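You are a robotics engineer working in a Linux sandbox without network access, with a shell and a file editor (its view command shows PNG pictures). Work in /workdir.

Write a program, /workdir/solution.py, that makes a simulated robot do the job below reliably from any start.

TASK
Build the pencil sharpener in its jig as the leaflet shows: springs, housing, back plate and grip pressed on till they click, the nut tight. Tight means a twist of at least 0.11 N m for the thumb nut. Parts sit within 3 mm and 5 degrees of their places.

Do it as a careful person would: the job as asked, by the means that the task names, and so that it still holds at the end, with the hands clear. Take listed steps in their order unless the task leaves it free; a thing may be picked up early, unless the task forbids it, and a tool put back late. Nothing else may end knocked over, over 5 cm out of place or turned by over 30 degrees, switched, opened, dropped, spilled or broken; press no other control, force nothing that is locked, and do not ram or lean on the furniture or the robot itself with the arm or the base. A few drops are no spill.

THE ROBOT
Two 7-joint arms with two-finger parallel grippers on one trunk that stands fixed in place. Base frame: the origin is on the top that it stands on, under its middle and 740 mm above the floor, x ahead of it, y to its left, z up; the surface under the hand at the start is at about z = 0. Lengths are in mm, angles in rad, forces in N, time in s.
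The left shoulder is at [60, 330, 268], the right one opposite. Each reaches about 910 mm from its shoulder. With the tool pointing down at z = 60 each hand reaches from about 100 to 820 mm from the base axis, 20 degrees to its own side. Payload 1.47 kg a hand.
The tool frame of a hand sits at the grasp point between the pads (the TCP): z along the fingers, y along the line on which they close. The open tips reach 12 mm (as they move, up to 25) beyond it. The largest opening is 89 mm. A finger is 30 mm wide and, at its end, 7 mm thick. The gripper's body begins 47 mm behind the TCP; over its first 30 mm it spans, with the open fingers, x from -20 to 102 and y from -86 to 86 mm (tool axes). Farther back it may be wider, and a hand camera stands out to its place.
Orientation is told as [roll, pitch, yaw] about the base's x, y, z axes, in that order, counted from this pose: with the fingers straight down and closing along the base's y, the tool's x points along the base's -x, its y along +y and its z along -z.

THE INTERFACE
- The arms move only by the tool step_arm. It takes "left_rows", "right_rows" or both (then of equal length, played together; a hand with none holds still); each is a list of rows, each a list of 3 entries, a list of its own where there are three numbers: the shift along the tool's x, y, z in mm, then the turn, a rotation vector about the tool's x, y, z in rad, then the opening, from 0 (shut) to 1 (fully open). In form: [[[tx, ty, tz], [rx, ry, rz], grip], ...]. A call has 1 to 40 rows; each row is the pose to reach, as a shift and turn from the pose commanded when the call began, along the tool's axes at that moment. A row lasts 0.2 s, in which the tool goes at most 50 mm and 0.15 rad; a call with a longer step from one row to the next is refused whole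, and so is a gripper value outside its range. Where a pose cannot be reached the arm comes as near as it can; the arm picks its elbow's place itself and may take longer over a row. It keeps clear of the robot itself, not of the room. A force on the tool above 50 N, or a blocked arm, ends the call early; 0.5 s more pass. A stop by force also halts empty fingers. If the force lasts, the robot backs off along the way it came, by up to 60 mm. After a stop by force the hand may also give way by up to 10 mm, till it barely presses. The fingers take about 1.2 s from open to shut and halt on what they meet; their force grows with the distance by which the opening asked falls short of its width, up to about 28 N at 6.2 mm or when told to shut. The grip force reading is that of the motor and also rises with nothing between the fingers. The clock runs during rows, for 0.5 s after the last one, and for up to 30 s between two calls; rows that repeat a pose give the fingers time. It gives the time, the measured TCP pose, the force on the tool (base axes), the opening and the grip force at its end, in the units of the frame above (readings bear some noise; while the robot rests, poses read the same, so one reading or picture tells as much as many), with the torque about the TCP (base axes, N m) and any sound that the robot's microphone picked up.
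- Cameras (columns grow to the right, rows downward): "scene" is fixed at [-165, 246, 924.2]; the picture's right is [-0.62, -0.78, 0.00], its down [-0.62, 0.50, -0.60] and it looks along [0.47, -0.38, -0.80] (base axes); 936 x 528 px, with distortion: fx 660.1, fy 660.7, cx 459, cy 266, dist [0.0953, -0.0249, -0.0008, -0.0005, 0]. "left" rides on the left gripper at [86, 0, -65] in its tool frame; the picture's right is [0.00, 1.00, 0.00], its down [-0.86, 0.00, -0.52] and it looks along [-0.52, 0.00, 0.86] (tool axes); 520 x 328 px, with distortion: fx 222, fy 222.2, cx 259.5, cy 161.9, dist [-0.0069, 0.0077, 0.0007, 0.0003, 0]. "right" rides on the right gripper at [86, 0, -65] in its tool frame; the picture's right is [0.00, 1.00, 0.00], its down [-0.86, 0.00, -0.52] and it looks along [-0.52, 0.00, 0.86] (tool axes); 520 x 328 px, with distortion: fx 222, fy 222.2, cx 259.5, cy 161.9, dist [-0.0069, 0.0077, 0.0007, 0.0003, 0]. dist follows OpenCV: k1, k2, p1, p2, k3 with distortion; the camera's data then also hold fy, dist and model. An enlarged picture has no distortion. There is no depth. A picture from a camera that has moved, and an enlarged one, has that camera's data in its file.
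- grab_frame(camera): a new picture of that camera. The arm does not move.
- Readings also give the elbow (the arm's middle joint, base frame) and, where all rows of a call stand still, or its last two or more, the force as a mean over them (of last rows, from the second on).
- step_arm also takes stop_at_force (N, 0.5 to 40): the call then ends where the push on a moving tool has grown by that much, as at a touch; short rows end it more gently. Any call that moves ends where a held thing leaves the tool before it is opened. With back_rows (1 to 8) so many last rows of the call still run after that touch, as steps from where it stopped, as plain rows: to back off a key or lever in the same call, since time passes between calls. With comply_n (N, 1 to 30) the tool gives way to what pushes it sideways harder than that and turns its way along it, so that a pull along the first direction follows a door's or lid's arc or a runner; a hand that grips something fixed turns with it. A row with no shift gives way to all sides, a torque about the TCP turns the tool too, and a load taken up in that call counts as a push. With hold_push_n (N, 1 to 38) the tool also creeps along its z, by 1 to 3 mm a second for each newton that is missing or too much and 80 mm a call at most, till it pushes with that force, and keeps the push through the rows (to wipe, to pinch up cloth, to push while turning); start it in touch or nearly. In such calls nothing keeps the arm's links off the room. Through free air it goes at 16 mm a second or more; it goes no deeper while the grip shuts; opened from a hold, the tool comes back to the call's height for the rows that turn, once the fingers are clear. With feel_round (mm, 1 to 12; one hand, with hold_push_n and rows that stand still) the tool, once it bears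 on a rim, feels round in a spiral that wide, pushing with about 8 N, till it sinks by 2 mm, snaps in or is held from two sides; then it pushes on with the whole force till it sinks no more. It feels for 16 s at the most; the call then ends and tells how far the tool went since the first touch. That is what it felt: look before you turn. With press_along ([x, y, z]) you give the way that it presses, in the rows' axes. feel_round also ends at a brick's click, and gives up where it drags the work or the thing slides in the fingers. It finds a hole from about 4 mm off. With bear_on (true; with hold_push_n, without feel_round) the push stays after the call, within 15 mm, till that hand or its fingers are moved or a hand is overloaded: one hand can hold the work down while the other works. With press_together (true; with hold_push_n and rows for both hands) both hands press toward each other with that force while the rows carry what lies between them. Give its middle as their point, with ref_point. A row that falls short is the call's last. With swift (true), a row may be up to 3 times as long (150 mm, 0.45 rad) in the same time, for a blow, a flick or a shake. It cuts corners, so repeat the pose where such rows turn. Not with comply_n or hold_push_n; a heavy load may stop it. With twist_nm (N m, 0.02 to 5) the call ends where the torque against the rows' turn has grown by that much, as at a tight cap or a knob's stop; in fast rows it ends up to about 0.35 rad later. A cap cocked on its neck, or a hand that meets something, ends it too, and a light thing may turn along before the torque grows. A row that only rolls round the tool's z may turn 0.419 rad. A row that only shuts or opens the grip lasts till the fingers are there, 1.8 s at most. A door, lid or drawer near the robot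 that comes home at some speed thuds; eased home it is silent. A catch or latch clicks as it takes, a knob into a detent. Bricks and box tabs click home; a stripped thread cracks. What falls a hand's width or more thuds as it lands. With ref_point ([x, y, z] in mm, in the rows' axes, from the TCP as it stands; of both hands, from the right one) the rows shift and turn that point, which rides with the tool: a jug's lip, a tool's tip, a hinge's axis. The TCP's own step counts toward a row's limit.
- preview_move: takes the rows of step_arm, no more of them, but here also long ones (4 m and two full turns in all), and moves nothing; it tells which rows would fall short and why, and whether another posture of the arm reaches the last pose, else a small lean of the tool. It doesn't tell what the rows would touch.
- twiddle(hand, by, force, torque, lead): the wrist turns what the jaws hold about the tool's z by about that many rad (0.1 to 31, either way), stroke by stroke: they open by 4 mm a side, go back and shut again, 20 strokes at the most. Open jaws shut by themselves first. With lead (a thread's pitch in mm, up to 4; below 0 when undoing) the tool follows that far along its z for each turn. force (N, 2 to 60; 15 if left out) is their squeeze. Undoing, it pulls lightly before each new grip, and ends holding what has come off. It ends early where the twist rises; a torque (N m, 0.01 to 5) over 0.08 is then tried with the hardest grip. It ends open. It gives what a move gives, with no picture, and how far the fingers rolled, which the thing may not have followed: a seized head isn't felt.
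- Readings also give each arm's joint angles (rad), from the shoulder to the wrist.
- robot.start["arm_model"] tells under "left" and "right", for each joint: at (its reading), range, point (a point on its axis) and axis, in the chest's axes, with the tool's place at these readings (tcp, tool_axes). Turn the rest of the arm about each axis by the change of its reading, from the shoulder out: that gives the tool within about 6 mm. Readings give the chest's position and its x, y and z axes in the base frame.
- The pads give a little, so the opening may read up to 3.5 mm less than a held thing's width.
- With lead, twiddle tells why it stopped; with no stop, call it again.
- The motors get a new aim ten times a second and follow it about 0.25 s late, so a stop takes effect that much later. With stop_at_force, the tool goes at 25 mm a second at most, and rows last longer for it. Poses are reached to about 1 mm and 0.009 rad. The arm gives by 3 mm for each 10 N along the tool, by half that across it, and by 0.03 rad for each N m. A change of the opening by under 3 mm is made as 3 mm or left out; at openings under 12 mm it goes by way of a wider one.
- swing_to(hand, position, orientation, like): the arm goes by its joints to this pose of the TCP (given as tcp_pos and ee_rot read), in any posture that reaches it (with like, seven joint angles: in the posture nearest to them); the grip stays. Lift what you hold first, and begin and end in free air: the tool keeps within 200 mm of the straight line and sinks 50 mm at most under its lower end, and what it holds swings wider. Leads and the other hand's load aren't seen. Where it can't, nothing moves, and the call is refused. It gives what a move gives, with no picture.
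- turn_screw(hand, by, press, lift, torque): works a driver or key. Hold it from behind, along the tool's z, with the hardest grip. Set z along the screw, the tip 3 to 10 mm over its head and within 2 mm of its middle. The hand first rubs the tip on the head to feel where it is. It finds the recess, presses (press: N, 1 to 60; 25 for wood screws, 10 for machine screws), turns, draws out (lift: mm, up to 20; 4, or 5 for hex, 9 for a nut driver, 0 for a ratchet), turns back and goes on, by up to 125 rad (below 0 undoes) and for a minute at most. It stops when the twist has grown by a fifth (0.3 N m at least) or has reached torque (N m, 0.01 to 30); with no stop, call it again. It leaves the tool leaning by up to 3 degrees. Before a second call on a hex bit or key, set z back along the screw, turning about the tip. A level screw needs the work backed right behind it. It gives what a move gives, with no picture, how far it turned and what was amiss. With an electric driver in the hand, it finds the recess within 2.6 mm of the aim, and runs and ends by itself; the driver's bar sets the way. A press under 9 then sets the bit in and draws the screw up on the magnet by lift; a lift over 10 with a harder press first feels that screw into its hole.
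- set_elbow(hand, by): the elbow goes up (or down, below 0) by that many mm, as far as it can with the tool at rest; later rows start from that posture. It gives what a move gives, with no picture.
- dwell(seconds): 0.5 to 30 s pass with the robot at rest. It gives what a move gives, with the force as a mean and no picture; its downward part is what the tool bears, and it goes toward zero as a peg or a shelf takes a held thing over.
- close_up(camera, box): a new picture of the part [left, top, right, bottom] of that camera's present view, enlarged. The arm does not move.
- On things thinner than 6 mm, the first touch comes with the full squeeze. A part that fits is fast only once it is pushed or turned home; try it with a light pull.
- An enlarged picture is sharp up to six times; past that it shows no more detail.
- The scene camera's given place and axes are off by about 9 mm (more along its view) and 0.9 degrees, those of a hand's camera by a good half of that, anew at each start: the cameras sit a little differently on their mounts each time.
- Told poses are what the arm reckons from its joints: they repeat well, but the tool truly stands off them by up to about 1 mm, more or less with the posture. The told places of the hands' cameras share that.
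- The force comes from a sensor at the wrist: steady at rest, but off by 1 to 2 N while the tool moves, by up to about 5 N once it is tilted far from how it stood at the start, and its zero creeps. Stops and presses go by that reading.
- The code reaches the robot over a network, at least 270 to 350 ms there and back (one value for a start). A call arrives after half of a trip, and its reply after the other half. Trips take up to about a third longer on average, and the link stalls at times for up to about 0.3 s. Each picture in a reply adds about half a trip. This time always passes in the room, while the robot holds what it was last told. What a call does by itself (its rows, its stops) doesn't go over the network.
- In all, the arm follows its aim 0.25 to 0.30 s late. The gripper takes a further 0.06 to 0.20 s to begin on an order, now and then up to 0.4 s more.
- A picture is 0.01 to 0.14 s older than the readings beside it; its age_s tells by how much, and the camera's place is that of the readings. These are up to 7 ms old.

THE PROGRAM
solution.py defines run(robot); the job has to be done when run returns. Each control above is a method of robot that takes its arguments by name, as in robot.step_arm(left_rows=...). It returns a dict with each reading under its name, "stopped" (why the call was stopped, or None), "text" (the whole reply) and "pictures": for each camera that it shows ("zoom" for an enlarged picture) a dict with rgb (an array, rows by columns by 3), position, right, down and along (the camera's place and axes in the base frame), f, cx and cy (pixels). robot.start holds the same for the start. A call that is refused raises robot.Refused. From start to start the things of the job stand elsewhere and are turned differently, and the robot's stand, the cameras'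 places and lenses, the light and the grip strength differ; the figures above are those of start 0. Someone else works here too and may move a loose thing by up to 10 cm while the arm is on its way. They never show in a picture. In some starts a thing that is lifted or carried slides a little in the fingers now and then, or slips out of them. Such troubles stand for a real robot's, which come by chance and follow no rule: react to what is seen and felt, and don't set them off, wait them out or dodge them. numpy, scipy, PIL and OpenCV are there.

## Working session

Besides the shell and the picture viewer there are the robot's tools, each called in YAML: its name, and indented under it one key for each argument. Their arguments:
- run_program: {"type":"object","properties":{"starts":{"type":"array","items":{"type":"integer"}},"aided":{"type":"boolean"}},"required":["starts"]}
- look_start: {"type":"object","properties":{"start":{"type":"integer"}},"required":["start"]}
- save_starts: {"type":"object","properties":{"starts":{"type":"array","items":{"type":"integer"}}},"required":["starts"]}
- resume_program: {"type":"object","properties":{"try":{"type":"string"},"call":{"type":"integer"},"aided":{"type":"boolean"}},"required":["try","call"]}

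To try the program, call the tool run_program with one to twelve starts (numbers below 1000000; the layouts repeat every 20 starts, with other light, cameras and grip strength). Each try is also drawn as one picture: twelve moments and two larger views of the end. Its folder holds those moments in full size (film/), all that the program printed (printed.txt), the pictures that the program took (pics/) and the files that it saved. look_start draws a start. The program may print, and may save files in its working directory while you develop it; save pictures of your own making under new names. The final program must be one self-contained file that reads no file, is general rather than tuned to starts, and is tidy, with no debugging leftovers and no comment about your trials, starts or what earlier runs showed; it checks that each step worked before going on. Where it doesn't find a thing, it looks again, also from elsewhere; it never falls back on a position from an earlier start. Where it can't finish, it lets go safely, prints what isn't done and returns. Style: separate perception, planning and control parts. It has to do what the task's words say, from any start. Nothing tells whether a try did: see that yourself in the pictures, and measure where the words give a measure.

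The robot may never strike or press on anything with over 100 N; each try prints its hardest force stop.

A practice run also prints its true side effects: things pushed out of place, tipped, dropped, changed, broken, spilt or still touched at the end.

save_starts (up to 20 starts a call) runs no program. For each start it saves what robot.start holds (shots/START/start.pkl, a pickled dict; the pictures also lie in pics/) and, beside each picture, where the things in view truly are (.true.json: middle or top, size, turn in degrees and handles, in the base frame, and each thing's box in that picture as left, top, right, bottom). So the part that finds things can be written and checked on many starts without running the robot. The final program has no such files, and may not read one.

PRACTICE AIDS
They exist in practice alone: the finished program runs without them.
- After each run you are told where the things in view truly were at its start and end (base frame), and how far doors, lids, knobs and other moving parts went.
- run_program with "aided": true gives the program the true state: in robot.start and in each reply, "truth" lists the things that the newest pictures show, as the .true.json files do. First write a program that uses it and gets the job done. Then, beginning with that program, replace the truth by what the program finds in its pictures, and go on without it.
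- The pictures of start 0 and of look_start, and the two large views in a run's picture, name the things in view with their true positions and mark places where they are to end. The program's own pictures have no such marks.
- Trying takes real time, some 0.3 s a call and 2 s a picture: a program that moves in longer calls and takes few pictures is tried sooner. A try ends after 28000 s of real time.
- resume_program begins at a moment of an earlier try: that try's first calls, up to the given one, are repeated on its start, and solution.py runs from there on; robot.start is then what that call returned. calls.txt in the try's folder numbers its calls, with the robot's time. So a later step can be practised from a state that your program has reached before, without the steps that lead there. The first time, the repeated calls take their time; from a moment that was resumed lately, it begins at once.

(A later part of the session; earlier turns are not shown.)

```bash
cd /workdir; cat src/20_view.py src/30_fit.py src/35_search.py
```

```text
# =============================================================================
# Perception
# =============================================================================

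class View:
    """An undistorted picture by a hand's camera (x right, y down, z along the view), and how the hand stood."""

    def __init__(self, picture, hand, mount, opening):
        self.rgb = picture["rgb"]
        self.focal = picture["f"]
        self.centre = np.array([picture["cx"], picture["cy"]])
        self.size = np.array(self.rgb.shape[1::-1])
        self.hand, self.opening, self.fingers = hand, opening, (fingers_shape(opening), hand)
        self.pose = hand @ mount
        self._slopes = {}

    @cached_property
    def channels(self):
        """Brightness and two colour differences."""
        r, g, b = cv2.split(self.rgb.astype(np.float32))
        return cv2.merge([(r + g + b) / 3, r - g, (r + g) / 2 - b])

    @cached_property
    def clear(self):
        """One in the picture, zero at its border and where the fingers are."""
        mask = np.zeros(self.size[::-1], np.float32)
        mask[3:-3, 3:-3] = 1
        for prism in self.fingers[0].prisms:
            corners = [(*corner, z) for corner in prism.loops[0] for z in (prism.low - 2, 60)]
            pixels = self.project(apply(self.hand, corners)).clip(-9999, 9999).astype(np.int32)
            cv2.fillConvexPoly(mask, cv2.convexHull(pixels), 0)
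        return mask

    def project(self, points):
        local = (points - self.pose[:3, 3]) @ self.pose[:3, :3]
        return self.centre + self.focal * local[..., :2] / np.maximum(local[..., 2:], 1.0)

    def rays(self, pixels):
        pixels = (np.asarray(pixels, float) - self.centre) / self.focal
        return np.concatenate([pixels, np.ones_like(pixels[..., :1])], -1) @ self.pose[:3, :3].T

    def onto_plane(self, pixels, z):
        rays = self.rays(pixels)
        return self.pose[:3, 3] + rays * (z - self.pose[2, 3]) / np.minimum(rays[..., 2:], -1e-3)

    def contains(self, pixels, margin=3):
        return ((pixels > margin) & (pixels < self.size - 1 - margin)).all(-1)

    def slopes(self, blur):
        """The channels' gradients by column and by row, and the brightness."""
        if blur not in self._slopes:
            picture = cv2.GaussianBlur(self.channels, (0, 0), blur)
            self._slopes[blur] = [cv2.Scharr(picture, -1, dx, 1 - dx, scale=blur / 32) for dx in (1, 0)]
            self._slopes[blur].append(picture[..., 0] + 25.0)
        return self._slopes[blur]

    def edge_strength(self, pixels, normals, offsets, blur):
        """At places along each normal: the slope across the edge, and its contrast if it runs the expected way."""
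        tangents = normals[:, ::-1] * [-1, 1]
        across = along = level = 0.0
        for slide in (-1.5 * blur, 0.0, 1.5 * blur):
            at = ((pixels + slide * tangents)[:, None] + offsets[:, None] * normals[:, None]).astype(np.float32)
            gx, gy, light = (cv2.remap(g, at[..., 0], at[..., 1], cv2.INTER_LINEAR, borderMode=cv2.BORDER_REPLICATE)
                             for g in self.slopes(blur))
            across = across + gx * normals[:, None, :1] + gy * normals[:, None, 1:]
            along = along + gx * tangents[:, None, :1] + gy * tangents[:, None, 1:]
            level = level + light
        size = np.linalg.norm(across, axis=2)
        return size, np.maximum(0.0, size - 0.8 * np.linalg.norm(along, axis=2)) / level


def hidden(points, eye, bodies):
    """Which points the bodies, as (shape, pose), hide from the eye."""
    result = np.zeros(len(points), bool)
    for shape, pose in bodies:
        back = inverse(pose)
        local, local_eye = apply(back, points), apply(back, eye)
        for prism in shape.prisms:
            if not prism.clear:
                result |= prism.blocks(local, local_eye)
    return result


def contour(shape, pose, eye):
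    """The shape's edge points as seen from the eye: places, tangents, outward directions and which of them exist."""
    points, tangents, outward, radius, _ = shape.edges
    upright = (radius > 0) & (np.abs(tangents[:, 2]) > 0.99)
    points, tangents, outward = apply(pose, points), tangents @ pose[:3, :3].T, outward @ pose[:3, :3].T
    sight = unit(points - eye)
    side = unit(np.cross(tangents, sight))
    facing = (side * outward).sum(1)
    side[facing < -1e-6] *= -1
    on_corner = np.abs(outward).sum(1) > 1e-6
    exists = ~(upright & on_corner & (np.abs(facing) < 0.7))
    outward = np.where(upright[:, None], side, outward)
    on_silhouette = upright | ((outward * sight).sum(1) > -0.35)
    side = np.where(on_silhouette[:, None], side, unit(outward + 0.5 * pose[:3, 2]))
    return points + radius[:, None] * side, tangents, outward, exists


class EdgeTrace:
    """The visible edge points of a shape in one view, with the picture's edges along their normals."""

    def __init__(self, view, shape, pose, others, reach, blur=1.0):
        eye = view.pose[:3, 3]
        points, tangents, outward, exists = contour(shape, pose, eye)
        pixels = view.project(points)
        index = np.flatnonzero(exists & view.contains(pixels))
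        index = index[~hidden(points[index] + 0.25 * outward[index], eye, [(shape, pose)])]
        free = points[index] + 0.25 * outward[index] + 0.8 * unit(eye - points[index])
        index = index[~hidden(free, eye, [view.fingers, *others])]
        self.view, self.index = view, index
        self.points, self.pixels = points[index], pixels[index]
        run = view.project(self.points + 0.01 * tangents[index]) - self.pixels
        self.normals = unit(run)[:, ::-1] * [1, -1]
        self.scale = view.focal / np.linalg.norm(pose[:3, 3] - eye)
        self.weights = shape.edges[4][index] * np.minimum(1.0, np.linalg.norm(run, axis=1) / 0.01 / self.scale + 0.1)
        steps = int(np.ceil(max(4.0, reach * self.scale) / (0.6 * blur)))
        self.offsets = np.arange(-steps, steps + 1) * 0.6 * blur
        if len(index):
            size, strength = view.edge_strength(self.pixels, self.normals, self.offsets, blur)
            self._find_peaks(size, strength)

    def _find_peaks(self, size, strength):
        before, here, after = size[:, :-2], size[:, 1:-1], size[:, 2:]
        peak = (here > before) & (here >= after)
        quality = strength[:, 1:-1] ** 2
        quality = np.where(peak, quality / (quality + 0.025 ** 2), 0.0)
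        bend = np.minimum(before - 2 * here + after, -1e-9)
        place = self.offsets[1:-1] + np.clip(0.5 * (before - after) / bend, -1, 1) * (self.offsets[1] - self.offsets[0])
        best = np.argsort(-quality, axis=1)[:, :max(4, len(self.offsets) // 8)]
        self.peaks, self.quality = np.take_along_axis(place, best, 1), np.take_along_axis(quality, best, 1)

    def displacement(self, points):
        return ((self.view.project(points) - self.pixels) * self.normals).sum(-1)

    def match(self, shift, width):
        """For edge points shifted along their normals: how far off the picture's edge is, and how sure that is."""
        miss = self.peaks - shift[:, None]
        share = self.quality * np.exp(-0.5 * (miss / width) ** 2)
        total = share.sum(1)
        return (share * miss).sum(1) / (total + 1e-9), total / (total + 0.25), share.max(1)


@dataclass
class Fit:
    """A pose found in pictures: the share of its edges that the pictures bear out, and how many were in view."""
    pose: np.ndarray
    score: float
    points: int


def sensitivities(trace, pivot):
    """How far each edge point moves across its edge, in pixels, for small shifts and turns about the pivot."""
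    arms = trace.points - pivot[:3, 3]
    moves = [np.broadcast_to(axis, arms.shape) for axis in pivot[:3, :3].T]
    moves += [np.cross(axis, arms) for axis in pivot[:3, :3].T]
    return np.stack([trace.displacement(trace.points + 1e-4 * move) / 1e-4 for move in moves], 1)


def traces_of(views, shape, pose, others, width):
    traces = []
    for view in views:
        scale = view.focal / np.linalg.norm(pose[:3, 3] - view.pose[:3, 3])
        trace = EdgeTrace(view, shape, pose, others, 2.5 * width, 1.0 if width * scale < 5 else 2.0)
        if len(trace.index):
            traces.append(trace)
    return traces


def settle(traces, jacobians, width, spread, offset):
    """The step in the unknowns that lays the edge points on the pictures' edges, given their prior spread."""
    step = np.zeros(len(spread))
    for _ in range(8):
        matrix, pull = np.diag(spread ** -2.0), -(offset + step) / spread ** 2
        for trace, jacobian in zip(traces, jacobians):
            pixels = max(0.8, width * trace.scale)
            miss, sure, _ = trace.match(jacobian @ step, pixels)
            weight = sure * trace.weights / (3 * pixels ** 2)
            matrix += jacobian.T @ (jacobian * weight[:, None])
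            pull += jacobian.T @ (weight * miss)
        step += np.linalg.solve(matrix, pull)
    return step


def rate(views, shape, pose, others=(), width=0.25):
    traces = traces_of(views, shape, pose, others, width)
    if not traces:
        return Fit(pose, 0.0, 0)
    found = np.concatenate([t.match(np.zeros(len(t.index)), max(1.0, width * t.scale))[2] for t in traces])
    weights = np.concatenate([t.weights for t in traces])
    return Fit(pose, float(found @ weights / (weights.sum() + 3)), len(weights))


def refine(views, shape, pose, spread, others=(), widths=(1.5, 0.8, 0.4, 0.2, 0.2), pivot=None, start=None, width=0.25):
    """Fits a shape's pose; spread is the uncertainty of the given pose along and about the pivot's axes."""
    pivot = pose if pivot is None else pivot
    spread, rest = np.array(spread, float), inverse(pivot) @ pose
    offset = np.zeros(6) if start is None else to_vector(inverse(pivot) @ start @ inverse(rest))
    for stage in widths:
        frame = pivot @ from_vector(offset)
        traces = traces_of(views, shape, frame @ rest, others, stage)
        step = settle(traces, [sensitivities(trace, frame) for trace in traces], stage, spread, offset)
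        offset = to_vector(from_vector(offset) @ from_vector(step))
    return rate(views, shape, pivot @ from_vector(offset) @ rest, others, width)


def calibrate(views, shape, pose, mount):
    """Fits the camera's mount, together with the pose of a thing that it has seen with the hand at several headings."""
    spread = np.array([10, 10, 0.05, 0.002, 0.002, 0.1, 5, 5, 5, 0.01, 0.01, 0.01])
    offset = np.zeros(12)
    for width in (4, 3, 2, 1.2, 0.7, 0.4, 0.25, 0.2, 0.2):
        frame = pose @ from_vector(offset[:6])
        traces = traces_of(views, shape, frame, (), width)
        jacobians = [np.c_[sensitivities(t, frame), -sensitivities(t, t.view.pose)] for t in traces]
        offset += settle(traces, jacobians, width, spread, offset)
        for view in views:
            view.pose = view.hand @ mount @ from_vector(offset[6:])
    return rate(views, shape, pose @ from_vector(offset[:6])), mount @ from_vector(offset[6:])


class EdgeMap:
    """The edges in some views as they would lie on a level plane, at 1 mm a pixel; directions are kept as doubled angles."""

    def __init__(self, views, low, high, z):
        self.low = np.floor(low)
        size = (np.ceil(high) - self.low).astype(int)
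        self.edges, seen = np.zeros((*size[::-1], 2), np.float32), np.zeros(size[::-1], np.float32)
        for view in views:
            outline = view.onto_plane(view.size * [(0, 0), (1, 0), (1, 1), (0, 1)], z)[:, :2] - self.low
            first, last = outline.min(0).clip(0, size).astype(int), outline.max(0).clip(0, size).astype(int)
            if (last - first > 8).all():
                edges, weight = self._flattened(view, self.low + first, last - first, z)
                window = np.s_[first[1]:last[1], first[0]:last[0]]
                self.edges[window] += edges * weight[..., None]
                seen[window] += weight
        self.edges /= np.maximum(seen, 0.05)[..., None]

    @staticmethod
    def _flattened(view, corner, size, z):
        x, y = np.meshgrid(corner[0] + np.arange(size[0]), corner[1] + np.arange(size[1]))
        points = np.dstack([x, y, np.full(x.shape, z)])
        pixels = view.project(points).astype(np.float32)
        height = view.pose[2, 3] - z
        weight = (height / np.linalg.norm(points - view.pose[:3, 3], axis=2)) ** 2
        weight *= (weight > 0.2) * cv2.remap(view.clear, pixels[..., 0], pixels[..., 1], cv2.INTER_NEAREST)
        picture = cv2.GaussianBlur(view.channels, (0, 0), max(0.5, 0.4 * view.focal / height))
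        picture = cv2.remap(picture, pixels[..., 0], pixels[..., 1], cv2.INTER_LINEAR, borderMode=cv2.BORDER_REPLICATE)
        picture = cv2.GaussianBlur(picture, (0, 0), 0.7)
        gx, gy = (cv2.Scharr(picture, -1, dx, 1 - dx, scale=1 / 32) for dx in (1, 0))
        doubled = np.dstack([(gx * gx - gy * gy).sum(2), (2 * gx * gy).sum(2)])
        floor = (0.025 * (picture[..., :1] + 25.0)) ** 2
        return doubled / (np.linalg.norm(doubled, axis=2, keepdims=True) + floor), weight.astype(np.float32)

    def matches(self, points, tangents, weights, period, count):
        """The best places and yaws, as (score, x, y, yaw), for a flat figure that repeats after that period."""
        middle = (points.min(0) + points.max(0)) / 2
        radius = np.linalg.norm(points - middle, axis=1).max()
        cell = int(np.clip(round(radius / 25), 1, 4))
        rows, columns = np.array(self.edges.shape[:2]) // cell
        edges = self.edges[:rows * cell, :columns * cell].reshape(rows, cell, columns, cell, 2).mean((1, 3))
        half = int(radius / cell) + 2
        edges = cv2.copyMakeBorder(edges, half, half, half, half, cv2.BORDER_CONSTANT)
        direction, found = 2 * np.arctan2(tangents[:, 0], -tangents[:, 1]), []
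        for yaw in np.arange(0, period, 2 * cell / radius) if period else [0.0]:
            turn = flat(yaw=yaw)[:2, :2]
            column, row = np.round((points - middle) @ turn.T / cell).astype(int).T + half
            figure = np.zeros((2 * half + 1, 2 * half + 1, 2), np.float32)
            np.add.at(figure, (row, column), np.c_[np.cos(direction + 2 * yaw), np.sin(direction + 2 * yaw)] * weights[:, None])
            scores = cv2.matchTemplate(edges, figure, cv2.TM_CCORR) / weights.sum()
            for _ in range(count if not period else 3):
                _, score, _, place = cv2.minMaxLoc(scores)
                cv2.circle(scores, place, max(6, half // 2), -1.0, -1)
                centre = self.low + (np.array(place) + 0.5) * cell - 0.5
                found.append((score, centre, yaw, centre - turn @ middle))
        best = []
        for score, centre, yaw, origin in sorted(found, key=lambda match: -match[0]):
            if all(np.linalg.norm(centre - c) > radius / 2 or abs(wrap(yaw - a, period or 1)) > 0.6 for _, c, a, _ in best):
                best.append((score, centre, yaw, origin))
                if len(best) == count:
                    break
        return [(score, *origin, yaw) for score, _, yaw, origin in best]


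def main_face(shape):
    """The height at which the shape has the most level edges, and those edges."""
    points, tangents, _, radius, weights = shape.edges
    heights = np.where(np.abs(tangents[:, 2]) < 0.01, points[:, 2] + radius, np.inf)
    levels = np.unique(heights[np.isfinite(heights)].round())[::-1]
    z = max(levels, key=lambda level: weights[np.abs(heights - level) < 1.6].sum())
    near = np.abs(heights - z) < 1.6
    return float(np.mean(heights[near])), points[near, :2], tangents[near, :2], weights[near]


def best_views(views, shape, pose, count):
    """The views that show most of a thing, and largest."""
    points = apply(pose, shape.edges[0][::7])

    def worth(view):
        pixels = view.project(points)
        column, row = pixels[view.contains(pixels)].astype(int).T
        return (view.clear[row, column].sum() / len(points)) ** 2 * view.focal / np.linalg.norm(pose[:3, 3] - view.pose[:3, 3])

    worths = np.array([worth(view) for view in views])
    return [views[i] for i in np.argsort(-worths)[:count] if worths[i] > 0.05]


def search(views, shape, low, high, z=0.0, turns=1, others=(), count=6):
    """Looks for an upright thing that stands at that height within a rectangle; gives the fits, best first."""
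    face, points, tangents, weights = main_face(shape)
    period = 0.0 if turns == ROUND else 2 * np.pi / turns
    fits = []
    for _, x, y, yaw in EdgeMap(views, low, high, z + face).matches(points, tangents, weights, period, count):
        pose = flat(x, y, z, yaw)
        spread = (4, 4, 0.5, 1e-4, 1e-4, 0.06 if period else 1e-4)
        fits.append(refine(best_views(views, shape, pose, 3), shape, pose, spread, others, (2.5, 1.5, 0.8, 0.6), width=0.6))
    return sorted(fits, key=lambda fit: -fit.score)
```

```bash
cd /workdir; cat src/40_plan.py src/50_control.py dev/d_common.py dev/build.sh dev/off.py
```

```text
# =============================================================================
# Planning
# =============================================================================

def polar(base, hand):
    """A hand pose about an arm's base: radius, azimuth, height, turn (0 with the camera outermost) and lean."""
    dx, dy = hand[:2, 3] - base
    azimuth, heading = np.arctan2(dy, dx), yaw_of(hand)
    upright = flat(yaw=-heading) @ hand
    return np.array([np.hypot(dx, dy), azimuth, hand[2, 3], wrap(heading - azimuth - np.pi),
                     np.arctan2(-upright[0, 2], upright[2, 2])])


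def from_polar(base, radius, azimuth, z, turn=0.0, lean=0.0):
    return flat(*base, 0, azimuth) @ flat(radius, 0, z, np.pi + turn) @ leaning(lean)


def arc_between(base, start, goal):
    """Poses that go round the base rather than across it, and never wind the wrist through its end stop."""
    a, b = polar(base, start), polar(base, goal)
    change = b - a
    length = np.linalg.norm([change[0], change[1] * max(a[0], b[0]), change[2]])
    n = int(max(1, np.ceil(length / 44), np.ceil((abs(change[1] + change[3]) + abs(change[4])) / 0.135)))
    return [from_polar(base, *(a + change * i / n)) for i in range(1, n)] + [goal]


class Kinematics:
    """An arm's joints.  The arm is always kept with its elbow straight above the line from its base to its wrist."""

    FREE = [0, 1, 3, 4, 5, 6]

    def __init__(self, model, chest):
        self.rest, self.limits = np.array(model["at"]), np.array(model["range"])
        self.points, self.axes = np.add(model["point"], chest), unit(np.array(model["axis"]))
        self.hand = rigid(Rotation.from_matrix(np.transpose(model["tool_axes"]) * TOOL_AXES).as_matrix(), np.add(model["tcp"], chest))
        self.base = self.points[0, :2]

    def chain(self, angles):
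        """The hand's pose, and each joint's place and axis."""
        pose, points, axes = np.eye(4), [], []
        for point, axis, turn in zip(self.points, self.axes, Rotation.from_rotvec(self.axes * np.c_[angles - self.rest]).as_matrix()):
            points.append(apply(pose, point))
            axes.append(pose[:3, :3] @ axis)
            pose = pose @ rigid(turn, point - turn @ point)
        return pose @ self.hand, np.array(points), np.array(axes)

    def solve(self, goal):
        """The joint angles for a hand pose, or None."""
        _, azimuth, _, turn, _ = polar(self.base, goal)
        angles = np.array([azimuth * np.sign(self.axes[0, 2]), 0.0, 0.0, 2.0, 0.0, 1.15, 0.0])
        angles[6] = turn * np.sign(self.chain(angles)[2][6, 2])
        for _ in range(25):
            pose, points, axes = self.chain(angles)
            miss = np.r_[goal[:3, 3] - pose[:3, 3], 300 * to_vector(goal @ inverse(pose))[3:]]
            if np.abs(miss).max() < 0.2:
                angles[6] = wrap(angles[6])
                inside = (angles > self.limits[:, 0] + 0.02) & (angles < self.limits[:, 1] - 0.02)
                return angles if inside.all() else None
            jacobian = np.c_[np.cross(axes, pose[:3, 3] - points), 300 * axes][self.FREE].T
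            step = jacobian.T @ np.linalg.solve(jacobian @ jacobian.T + 100 * np.eye(6), miss)
            angles[self.FREE] += step / max(1.0, 2 * np.abs(step).max())
        return None


# =============================================================================
# Control
# =============================================================================

class Stuck(Exception):
    """A step that can't be done."""


class Arm:
    """One arm with its gripper and camera.  It keeps count of the pose last commanded, as rows start from that."""

    ROW_SHIFT, ROW_TURN, ROWS = 45.0, 0.14, 40

    def __init__(self, robot, side):
        self.robot, self.side = robot, side
        self.reading = robot.start
        self.joints = Kinematics(robot.start["arm_model"][side], robot.start["chest position"])
        self.base = self.joints.base
        self.aim, self.grip = self.pose, 1.0
        picture = robot.start["pictures"][side]
        self.told_mount = inverse(self.pose) @ rigid(camera_axes(picture), picture["position"])
        self.mount = self.told_mount
        self.lens = picture["f"], np.array([picture["cx"], picture["cy"]]), np.array(picture["rgb"].shape[1::-1])

    def read(self, name):
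        return np.array(self.reading[f"{self.side}_{name}"], float)

    @property
    def pose(self):
        return rigid(Rotation.from_euler("xyz", self.read("ee_rot")).as_matrix(), self.read("tcp_pos"))

    @property
    def opening(self):
        return float(self.read("grip_width"))

    def rows(self, poses):
        steps = [to_vector(inverse(self.aim) @ pose) for pose in poses]
        return {f"{self.side}_rows": [[(TOOL_AXES * s[:3]).tolist(), (TOOL_AXES * s[3:]).tolist(), self.grip] for s in steps]}

    def can_follow(self, poses):
        """Whether the joints, and the robot's own body, let the hand pass through these poses."""
        keep = np.unique(np.linspace(len(poses) - 1, 0, self.ROWS).round().astype(int))
        return "every row is in reach" in self.robot.preview_move(**self.rows([poses[i] for i in keep]))["text"]

    def follow(self, poses, stride=ROW_SHIFT, **options):
        """Moves through the poses in straight lines; returns why the move was stopped, or None."""
        path = [self.aim]
        for goal in poses:
            start, step = path[-1], to_vector(inverse(path[-1]) @ goal)
            n = int(max(1, np.ceil(np.linalg.norm(step[:3]) / stride), np.ceil(np.linalg.norm(step[3:]) / self.ROW_TURN)))
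            path += [between(start, goal, (i + 1) / n) for i in range(n)]
        for first in range(1, len(path), self.ROWS):
            part = path[first:first + self.ROWS]
            self.reading = self.robot.step_arm(**self.rows(part), **options)
            if self.reading["stopped"]:
                self.aim = nearest_on([self.aim] + part, self.pose)
                return self.reading["stopped"]
            self.aim = part[-1]
        return None

    def swing(self, goal):
        """Goes by the joints, into the posture with the elbow straight above the line from the base to the hand."""
        like = self.joints.solve(goal).tolist()
        self.reading = self.robot.swing_to(hand=self.side, position=goal[:3, 3].tolist(), like=like,
                                           orientation=Rotation.from_matrix(goal[:3, :3]).as_euler("xyz").tolist())
        self.aim = goal

    def arrive(self, goal, tolerance=0.3, wiggle=0.025):
        """Comes to the pose from a little above and aside in yaw, since very small steps are not made."""
        for _ in range(3):
            stopped = self.follow([goal @ flat(0, 0, 3.5, wiggle), goal], stop_at_force=6)
            miss = to_vector(inverse(goal) @ self.pose)
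            if stopped or (np.hypot(*miss[:2]) < tolerance and np.abs(miss[3:]).max() < 0.02 * tolerance):
                break
            self.aim = self.pose
        return stopped

    def open_to(self, width):
        self.grip = float(np.clip(width / FULL_OPENING, 0, 1))
        self.reading = self.robot.step_arm(**self.rows([self.aim]))

    def picture(self, box):
        picture = self.robot.close_up(camera=self.side, box=[float(v) for v in box])["pictures"]["zoom"]
        hand = rigid(camera_axes(picture) @ self.told_mount[:3, :3].T, self.read("tcp_pos"))
        return View(picture, hand, self.mount, self.opening)

    def picture_of(self, points, margin=4.0):
        """The largest picture that holds these points."""
        focal, centre, size = self.lens
        local = apply(inverse(self.pose @ self.mount), points)
        pixels = (centre + focal * local[:, :2] / np.maximum(local[:, 2:], 1.0)).clip(0, size)
        low, high = pixels.min(0) - margin, pixels.max(0) + margin
        span = size * np.clip(((high - low) / size).max(), 1 / 6, 1)
        corner = ((low + high - span) / 2).clip(0, size - span)
        return self.picture([*corner, *(corner + span)])


def camera_axes(picture):
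    return Rotation.from_matrix(np.c_[picture["right"], picture["down"], picture["along"]]).as_matrix()


def nearest_on(path, pose):
    """The pose on the path that lies nearest to the given one."""
    options = []
    for a, b in zip(path, path[1:]):
        run = b[:3, 3] - a[:3, 3]
        options.append(between(a, b, np.clip((pose[:3, 3] - a[:3, 3]) @ run / (run @ run + 1e-9), 0, 1)))
    return min(options, key=lambda option: np.linalg.norm(to_vector(inverse(option) @ pose) * [1, 1, 1, 30, 30, 30]))


import pickle,time,os
np.set_printoptions(suppress=True,linewidth=170,precision=3)
def overlay(v,bodies,others=(),gain=1.3):
    im=np.clip(v.rgb[:,:,::-1]*gain,0,255).astype(np.uint8).copy()
    for i,(sh,po) in enumerate(bodies):
        tr=EdgeTrace(v,sh,po,list(others)+[b for j,b in enumerate(bodies) if j!=i],1.)
        q=tr.match(np.zeros(len(tr.index)),max(1.,.25*tr.scale))[2] if len(tr.index) else []
        for (x,y),k in zip(tr.pixels,q): cv2.circle(im,(int(x*8),int(y*8)),5,(0,255,0) if k>.3 else (0,0,255),-1,cv2.LINE_AA,3)
    return im
def pv(p):
    v=to_vector(p); return '[%.2f %.2f %.2f | %.3f %.3f %.3f]'%tuple(v)
def vdump(v): return dict(rgb=v.rgb,f=v.focal,cx=v.centre[0],cy=v.centre[1],hand=v.hand,opening=v.opening,mount=inverse(v.hand)@v.pose)
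def vload(d): return View(d,d['hand'],d['mount'],d['opening'])
#!/bin/bash
# usage: build.sh [extra dev files appended]
cd /workdir; cat src/[0-9]*.py "$@" > solution.py
import glob,sys
for f in sorted(glob.glob('/workdir/src/[0-9]*.py')): exec(open(f).read())
exec(open('/workdir/dev/d_common.py').read())
sys.path.insert(0,'/workdir/dev'); from mont import mont
```

```bash
cd /workdir; cat dev/d_mech.py dev/d_run.py dev/d_cal.py dev/lay.py dev/mont.py
```

```text
ALL=[JIG,BLOCK]+STEPS; BY={p.name:p for p in ALL}
class Count:
    def __init__(s,r,n): s.r=r; s.n=n; s.start=r.start; s.Refused=r.Refused; s.truth={}; s.note(r.start)
    def note(s,rep):
        for t in rep.get('truth',[]): s.truth[t['name']+(str(np.round(t['centre'])) if 'spring' in t['name'] else '')]=t
    def __getattr__(s,k):
        def f(**a):
            s.n+=1; rep=getattr(s.r,k)(**a); s.note(rep); s.last=rep
            ex={q:v for q,v in rep.items() if not q.startswith(('left','right','chest','stopped')) and q not in('text','time_s','pictures','truth','stopped')}
            if rep.get('stopped') or any(ex.values()): print('   #',s.n,k,str(rep.get('stopped')).replace('the force on the tool changed by as much as was asked; the commanded pose now lies on the row','touch')[:60],ex)
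            return rep
        return f
def from_truth(t,dyaw=0,off=0,z=0): return flat(*t['centre'][:2],z+.4,np.radians(t['yaw'])+dyaw)@flat(off)
def state(R): return 'z %.2f F %s w %.1f'%(R.pose[2,3],R.read('ft_force'),R.opening)
class M:
    def __init__(s,robot,S=None):
        s.r=robot; s.k=0
        if S is None: s.L,s.R=Arm(robot,'left'),Arm(robot,'right'); s.P={}; s.done=[]; s.kin={'kin'+n[0].upper():(robot.start['arm_model'][n],robot.start['chest position']) for n in('left','right')}
        else:
            for n in 'LR':
                a=Arm.__new__(Arm); a.__dict__.update(S[n]); a.robot=robot; a.joints=Kinematics(*S['kin'+n]); setattr(s,n,a)
            s.P={BY[n]:p for n,p in S['P'].items()}; s.done=[BY[n] for n in S['done']]; s.kin={k:S[k] for k in('kinL','kinR')}; s.held=S.get('held'); s.g=Grasp(**S['g']) if S.get('g') else None
    def save(s,tag):
        s.R.reading=s.r.dwell(seconds=.5)
        S={n:{k:v for k,v in getattr(s,n).__dict__.items() if k not in('robot','joints')} for n in 'LR'}; S.update(s.kin)
        S.update(P={p.name:v for p,v in s.P.items()},done=[p.name for p in s.done],n=s.r.n,held=getattr(s,'held',None),g=s.g.__dict__ if getattr(s,'g',None) else None)
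        pickle.dump(S,open('st_%.1f.pkl'%s.R.reading['time_s'],'wb')); print('== saved',tag,'call',s.r.n,'t',s.R.reading['time_s'])
    def shot(s,tag,views,bodies,others=()):
        for v in views:
            s.k+=1; cv2.imwrite(f'o{s.k:03d}_{tag}.png'.replace(' ','_'),overlay(v,bodies,others))
        pickle.dump(dict(views=[vdump(v) for v in views],P={p.name:v for p,v in s.P.items()},poses=[b[1] for b in bodies]),open(f'v{s.k:03d}_{tag}.pkl'.replace(' ','_'),'wb'))
    def setup(s):
        L,R=s.L,s.R; T=s.r.truth
        for a in (L,R):
            p=polar(a.base,a.aim); p[0]-=40; p[2]=400; a.follow([from_polar(a.base,*p)])
        L.swing(from_polar(L.base,220,-.3,620)); R.swing(flat(300,-60,330,np.pi))
        J=flat(296,-119,.4,0); C=[]
        for side,turn in ((130,-.75),(-130,-.75),(0,-2.3),(0,-.75),(0,.8),(0,2.35)):
            p=polar(R.base,J@flat(-21,side,150)); R.swing(from_polar(R.base,*p[:3],turn)); print(R.read('joint angles'),pv(inverse(R.aim)@R.pose))
            C.append(R.picture_of(apply(J,JIG.shape.edges[0])))
        pickle.dump([vdump(v) for v in C],open('cal.pkl','wb'))
        f,R.mount=calibrate(C,JIG.shape,J,R.mount); print(pv(f.pose),f.score,pv(inverse(R.told_mount)@R.mount))
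        P=s.P; P[JIG]=f.pose; P[BLOCK]=from_truth(T['pegged block'])
        for p,o in PEGS.items(): P[p]=P[BLOCK]@o
        h=np.pi/2
        for p,n,a,o in [(CHUCK,'chuck',h,-8.5),(FRONT,'front plate',h,26),(BUSH,'bush',0,0),(DRAWER,'clear drawer',h,0),(RING,'ring gear',h,0),(HOUSING,'housing',h,26),(BACK,'back plate',h,26),(COLLAR,'collar',0,0),(CRANK,'crank',h,21.5),(GRIP,'crank grip',0,0)]: P[p]=from_truth(T[n],a,o)
        P[NUT]=flat(127,-483,.4)
        s.save('setup')
    def others(s,*ex): return [(p.shape,v) for p,v in s.P.items() if p not in ex]
    def near(s,pose,*ex): return [b for b in s.others(*ex) if np.linalg.norm(b[1][:2,3]-pose[:2,3])<180]
    def go(s,G,z=200):
        R=s.R
        if R.aim[2,3]<z-1: R.follow([shifted(R.aim,dz=z-R.aim[2,3])])
        R.swing(shifted(G,dz=max(0,z-G[2,3])))
    def pick(s,part,gi=None):
        R=s.R; P=s.P; J=P[JIG]
        opts=[(abs(polar(R.base,P[part]@flat(yaw=a)@g.hand())[3])+.5*abs(polar(R.base,J@part.seat@g.hand())[3]),a,i) for i,g in enumerate(part.grasps) for a in np.arange(part.turns)*2*np.pi/part.turns if gi in(None,i)]
        if part in PEGS and part.turns>1: opts=[o for o in opts if abs(wrap(yaw_of(P[part]@flat(yaw=o[1])@part.grasps[o[2]].hand())-yaw_of(P[BLOCK]),np.pi))<.14]
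        _,a,i=min(opts); g=s.g=part.grasps[i]; P[part]=P[part]@flat(yaw=a); top=part.shape.edges[0][:,2].max()
        rnd=part.turns==ROUND
        s.go(P[part]@g.hand()); R.open_to(min(g.width+14,88.8)); R.follow([shifted(P[part]@g.hand(),dz=max(top-g.tip,0)+25)])
        v=[R.picture_of(apply(P[part],part.shape.edges[0]),12)]
        z=P[part][2,3]-(0.4 if part not in PEGS else P[BLOCK][2,3]+PEGS[part][2,3])
        F=search(v,part.shape,P[part][:2,3]-130,P[part][:2,3]+130,P[part][2,3],part.turns,s.near(P[part],part),3) if part not in PEGS else []
        f=refine(v,part.shape,P[part],(3,3,.2,1e-4,1e-4,1e-4 if rnd else .05),s.near(P[part],part),(2.5,1.5,.8,.4,.2,.2))
        print(part.name,'look',pv(inverse(P[part])@f.pose),round(f.score,2),[(pv(inverse(P[part])@k.pose),round(k.score,2)) for k in F[:2]])
        if F and F[0].score>f.score+.2:
            f=refine(v,part.shape,F[0].pose if not rnd else flat(*F[0].pose[:3,3],yaw_of(P[part])),(1,1,.2,1e-4,1e-4,1e-4 if rnd else .05),s.near(P[part],part))
        P[part]=f.pose; s.shot(part.name+' look',v,[(part.shape,f.pose)],s.near(f.pose,part))
        if f.score<.3: raise Stuck('not seen')
        H=P[part]@g.hand(); R.follow([shifted(H,dz=max(top-g.tip,0)+8)]); R.follow([H],stop_at_force=6)
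        print(' at grasp',pv(inverse(H)@R.pose),state(R))
        R.open_to(0); R.follow([R.aim]); v=[R.picture_of(apply(P[part],part.shape.edges[0]))]
        f=refine(v,part.shape,P[part],(1,1,.1,1e-4,1e-4,1e-4 if rnd else .03),s.near(P[part],part))
        s.held=inverse(v[0].hand)@f.pose; print(' shut',state(R),'in hand',pv(s.held@g.hand()),round(f.score,2)); s.shot(part.name+' shut',v,[(part.shape,f.pose)],s.near(f.pose,part))
        del P[part]
        R.follow([shifted(R.aim,dz=30)],stride=10); print(' lifted',state(R))
    def rejig(s,V,extra):
        P=s.P; rel={p:inverse(P[JIG])@P[p] for p in s.done}; whole=joined([(JIG.shape,flat())]+[(p.shape,r) for p,r in rel.items() if p is not SPINDLE])
        f=refine(V,whole,P[JIG],(.7,.7,.3,1e-4,1e-4,.003),extra+([(SPINDLE.shape,P[SPINDLE])] if SPINDLE in rel else []),(.8,.4,.2,.2)); print('   jig',pv(inverse(P[JIG])@f.pose),round(f.score,2),f.points)
        P[JIG]=flat(*f.pose[:3,3],yaw_of(f.pose))
        for p,r in rel.items(): P[p]=P[JIG]@r
    def refit(s,base,V,extra):
        P=s.P; oth=extra+[(p.shape,P[p]) for p in [JIG]+s.done if p is not base]
        if base is SPINDLE: f=max((refine(V,base.shape,P[base]@flat(yaw=a),(.4,.4,.05,.015,.015,.1),oth,(1.2,.8,.4,.2,.15),pivot=P[base]@flat(z=10)) for a in(0,-.25,.25)),key=lambda f:f.score)
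        else: f=refine(V,base.shape,P[base],(.5,.5,.05,1e-4,1e-4,1e-4 if base.turns==ROUND else .03),oth,(.8,.4,.2,.2))
        print('   base',base.name,pv(inverse(P[JIG]@base.seat)@f.pose),round(f.score,2),f.points,'top',apply(inverse(P[JIG])@f.pose,[0,0,72])[:2] if base is SPINDLE else ''); P[base]=f.pose
    def line_up(s,part,h):
        R=s.R; P=s.P; base=part.base; rnd=part.turns==ROUND
        def target():
            T=P[base]@inverse(base.seat)@part.seat; N=P[JIG]@part.seat
            if part is BACK and h>20: T[:2,3]=apply(P[SPINDLE],[0,0,72])[:2]
            elif base is SPINDLE and part is not ROLLER: T[:2,3]=apply(P[SPINDLE],[0,0,72 if part is not NUT else 84])[:2]
            return flat(*T[:2,3],N[2,3],yaw_of(N if rnd or base.turns==ROUND else T))
        def hand(T): return flat(*(T[:3,3]-flat(yaw=yaw_of(T@inverse(s.held)))[:3,:3]@s.held[:3,3]),yaw_of(T@inverse(s.held)))
        G=hand(shifted(target(),dz=h))
        if R.aim[2,3]-G[2,3]>30 and h==part.halts[0]: R.follow([shifted(G,dz=10)])
        if h!=part.halts[0]: R.follow([shifted(R.aim,dz=G[2,3]-R.aim[2,3])],stop_at_force=5); print('   down to halt',pv(inverse(G)@R.pose),state(R))
        R.follow([G],stop_at_force=5)
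        mine=R.pose@s.held
        V=[R.picture_of(apply(P[JIG],JIG.shape.edges[0])),R.picture_of(np.r_[apply(mine,part.shape.edges[0]),apply(target(),part.shape.edges[0])],2)]
        f=refine(V,part.shape,mine,(1,1,.2,.003,.01,1e-4 if rnd else .02),[(p.shape,P[p]) for p in [JIG]+s.done]); mine=f.pose
        new=inverse(V[0].hand)@mine; print(' halt',h,'held change',pv(inverse(s.held)@new),round(f.score,2),f.points); s.held=new
        s.rejig(V,[(part.shape,mine)])
        if base is not JIG: s.refit(base,V,[(part.shape,mine)])
        s.shot(part.name+' halt',V,[(part.shape,mine)]+[(p.shape,P[p]) for p in [JIG]+s.done])
        s.T=target(); G=hand(shifted(s.T,dz=h))
        n=s.r.n; R.arrive(G,wiggle=.025 if h>20 or rnd else 0); print('   arrive',s.r.n-n,pv(inverse(G)@R.pose)); s.G=shifted(G,dz=-h)
    def carry(s,part):
        s.go(s.P[JIG]@part.seat@inverse(s.held),z=150+s.held[2,3]*-1+10)
        for h in part.halts: s.line_up(part,h)
    def lower(s,d=-2.,force=5):
        R=s.R; R.follow([shifted(s.G,dz=d)],stop_at_force=force); print('   lower: above seat',pv(inverse(s.G)@R.pose),state(R))
    def press(s,limit=30,step=3.):
        R=s.R; p0=R.pose; f0=R.read('ft_force'); out=unit(p0[:2,3]-R.base); heard=False
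        for i in range(9):
            F=R.read('ft_force')-f0; drift=R.pose[:2,3]-p0[:2,3]-.15*F[:2]
            R.follow([shifted(R.aim,*(-.25*step*out-.7*drift),-step)]*2); print('   push',pv(inverse(s.G)@R.pose),state(R))
            if R.reading.get('heard') or R.read('ft_force')[2]-f0[2]>limit: heard=R.reading.get('heard'); break
        R.follow([shifted(p0,dz=R.pose[2,3]-p0[2,3]-.5)]); print('   eased',pv(inverse(s.G)@R.pose),state(R)); return heard
    def release(s,part,gap=5):
        R=s.R; P=s.P; P[part]=R.pose@s.held; s.done.append(part)
        R.open_to(s.g.width+gap); R.follow([shifted(R.aim,dz=45)],stride=15); s.check(part)
    def check(s,part):
        R=s.R; P=s.P; rel=inverse(P[JIG])@P[part]; P[part]=P[JIG]@flat(*rel[:2,3],part.seat[2,3],yaw_of(rel))
        V=[R.picture_of(apply(P[part],part.shape.edges[0]))]
        if SPINDLE in s.done: V.append(R.picture_of(apply(P[SPINDLE],[(0,0,50),(0,0,84)]),12))
        f=refine(V,part.shape,P[part],(1,1,.5,.005,.005,1e-4 if part.turns==ROUND else .03),s.near(P[part],part))
        print(' placed',pv(inverse(P[JIG]@part.seat)@f.pose),round(f.score,2),f.points,[(k,t['centre'],t['yaw'],t.get('tilt')) for k,t in s.r.truth.items() if (part.name.split()[0] in k or k=='spindle') and abs(t['centre'][1]+120)<60][-2:])
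        s.refit(part,V,[])
        if SPINDLE in s.done and part is not SPINDLE: s.refit(SPINDLE,V,[])
        s.shot(part.name+' placed',V,[(p.shape,P[p]) for p in s.done[-1:]+[SPINDLE]*(SPINDLE in s.done[:-1])],s.near(P[part],part,SPINDLE))
def start(robot):
    t=robot.start['time_s']
    if t==0: m=M(Count(robot,0)); m.setup(); return m
    import glob
    S=pickle.load(open(sorted(glob.glob('/workdir/runs/*/st_%.1f.pkl'%t))[-1],'rb')); return M(Count(robot,S['n']),S)
def insert(m,part,d):
    R=m.R
    for k,(dx,dy) in enumerate([(0,0),(.8,0),(-.8,0),(0,.8),(0,-.8)]):
        if k: R.follow([shifted(R.aim,dz=2)]); R.arrive(shifted(m.G,dx,dy,R.pose[2,3]-m.G[2,3]),wiggle=0)
        R.follow([shifted(m.G,dx,dy,d)],stop_at_force=5); print('   lower: above seat',pv(inverse(m.G)@R.pose),state(R))
        h=R.pose[2,3]-m.G[2,3]
        if h<max(d,0)+(3.2 if part.clicks else 1.5): return True
        if k==0: m.shot(part.name+' jam',[R.picture_of(apply(m.T,part.shape.edges[0]),20)],[])
    return False
def tr(m):
    v=m.R.picture([130,60,390,224]); m.shot('nut',[v],[])
    print('     ',[(k,t['centre'],t['yaw']) for k,t in m.r.truth.items() if k in('crank','thumb nut','spindle')])
def run(robot):
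    m=start(robot); R=m.R; P=m.P
    P[CRANK]=flat(219,-442,.4,np.radians(52))@flat(21.5)
    for part in [CRANK]:
        m.pick(part); m.carry(part)
        if not insert(m,part,-2): m.save(part.name+' jam'); return
        if part.clicks: m.press(36)
        if part is CRANK:
            a=wrap(yaw_of(P[JIG])-yaw_of(m.T)); C=flat(*m.T[:3,3]); D=C@flat(yaw=a)@inverse(C); R.follow([between(R.aim,D@R.aim,.5),D@R.aim],stop_at_force=6); P[SPINDLE]=D@P[SPINDLE]; print('   turned',a,state(R),R.read('ft_torque')); tr(m)
        m.release(part,5); m.save(part.name)
    # nut: lean over it
    part=NUT; print(m.r.truth.get('thumb nut'))
    try: m.pick(part); m.carry(part)
    except Exception as e: print('nut',repr(e)); m.save('nut fail'); return
    m.lower(5,3); m.save('nut on tip'); tr(m)
    for by in (3,10,31,31,31):
        R.reading=m.r.twiddle(hand='right',by=by,lead=.8,torque=.16); print(R.reading['text'].split('time_s')[0][-500:],state(R),R.reading['time_s']); tr(m)
    m.save('twiddled')
def run(robot):
    L,R=Arm(robot,'left'),Arm(robot,'right'); out={'survey':[],'cal':[]}
    try:
        for a in (L,R):
            p=polar(a.base,a.aim); p[0]-=40; p[2]=400; print(a.follow([from_polar(a.base,*p)]))
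        L.swing(from_polar(L.base,220,-.3,620))
        R.grip=0.
        R.swing(from_polar(R.base,380,1.0,330,0)); R.open_to(0); print(R.reading['stopped'],R.read('joint angles'))
        def tiles(): return [R.picture([u0,v0,u0+200,v0+126]) for v0 in (0,120) for u0 in (0,160,320)]
        V=[]
        for G in (flat(300,0,330,np.pi),flat(330,-330,330,np.pi),flat(330,130,330,-2.2)):
            path=arc_between(R.base,R.aim,G); print(R.can_follow(path),R.follow(path),R.read('joint angles'))
            V+=tiles()
            if len(V)==6:
                t=time.time(); f=search(V,JIG.shape,np.array([0,-400]),np.array([500,400])); print(time.time()-t,[(pv(k.pose),round(k.score,2)) for k in f]); J=f[0].pose
        out['survey']=[vdump(v) for v in V]
        R.grip=1.; C=[]
        for turn in (-2.3,-.75,.8,2.35):
            p=polar(R.base,J@flat(-21,0,150)); G=from_polar(R.base,*p[:3],turn)
            print(R.follow(arc_between(R.base,R.aim,G)),R.read('joint angles'),pv(inverse(G)@R.pose))
            C.append(R.picture_of(apply(J,JIG.shape.edges[0])))
        t=time.time(); f,m=calibrate(C,JIG.shape,flat(*J[:2,3],0.4,yaw_of(J)),R.mount); print(time.time()-t,pv(f.pose),f.score,pv(inverse(R.mount)@m),pv(m))
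        out['cal']=[vdump(v) for v in C]; out['mount']=m; out['jig']=f.pose; out['told']=R.told_mount
        for i,v in enumerate(C): cv2.imwrite(f'cal{i}.png',overlay(v,[(JIG.shape,f.pose)]))
    finally:
        pickle.dump(out,open('a.pkl','wb'))
import json,glob,numpy as np,pickle
def layout(s):
    d={}
    for f in sorted(glob.glob(f'/workdir/shots/{s}/pics/*.true.json')):
        for t in json.load(open(f))['things']:
            n=t['name']
            if n=='feed spring':
                n='spring0' if 'spring0' not in d or d['spring0']['centre']==t['centre'] else 'spring1'
            d[n]=t
    return d
if __name__=='__main__':
    for s in range(20):
        d=layout(s); o=[]
        for n,t in d.items():
            c=np.array(t['centre'][:2]); r=np.linalg.norm(c-[60,-330]); l=np.linalg.norm(c-[60,330]); p=np.linalg.norm(c)
            if r<215 or l<215 or p<160: o.append(f"{n}({c[0]:.0f},{c[1]:.0f}) "+(f"R{r:.0f}" if r<215 else '')+(f"L{l:.0f}" if l<215 else '')+(f" P{p:.0f}" if p<160 else ''))
        print(s,len(d),'; '.join(o))
    st=pickle.load(open('/workdir/shots/0/start.pkl','rb')); print(st['arm_model']['right']); print([k for k in st])
import sys,cv2,numpy as np,glob
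def mont(ims,out,cols=3,scale=1.0,gain=1.0,labels=None):
    h=max(i.shape[0] for i in ims); w=max(i.shape[1] for i in ims)
    L=[]
    for k,i in enumerate(ims):
        c=np.zeros((h,w,3),np.uint8); c[:i.shape[0],:i.shape[1]]=np.clip(i*gain,0,255)
        if scale!=1: c=cv2.resize(c,None,fx=scale,fy=scale,interpolation=cv2.INTER_AREA if scale<1 else cv2.INTER_CUBIC)
        cv2.putText(c,str(labels[k]) if labels else str(k),(3,14),0,.45,(0,255,255),1)
        L.append(c)
    while len(L)%cols: L.append(np.zeros_like(L[0]))
    cv2.imwrite(out,np.vstack([np.hstack(L[i:i+cols]) for i in range(0,len(L),cols)]))
if __name__=='__main__':
    out=sys.argv[1]; cols=int(sys.argv[2]); sc=float(sys.argv[3]); f=sys.argv[4:]
    mont([cv2.imread(x) for x in f],out,cols,sc,labels=[x.split('/')[-1][:-4] for x in f])
```

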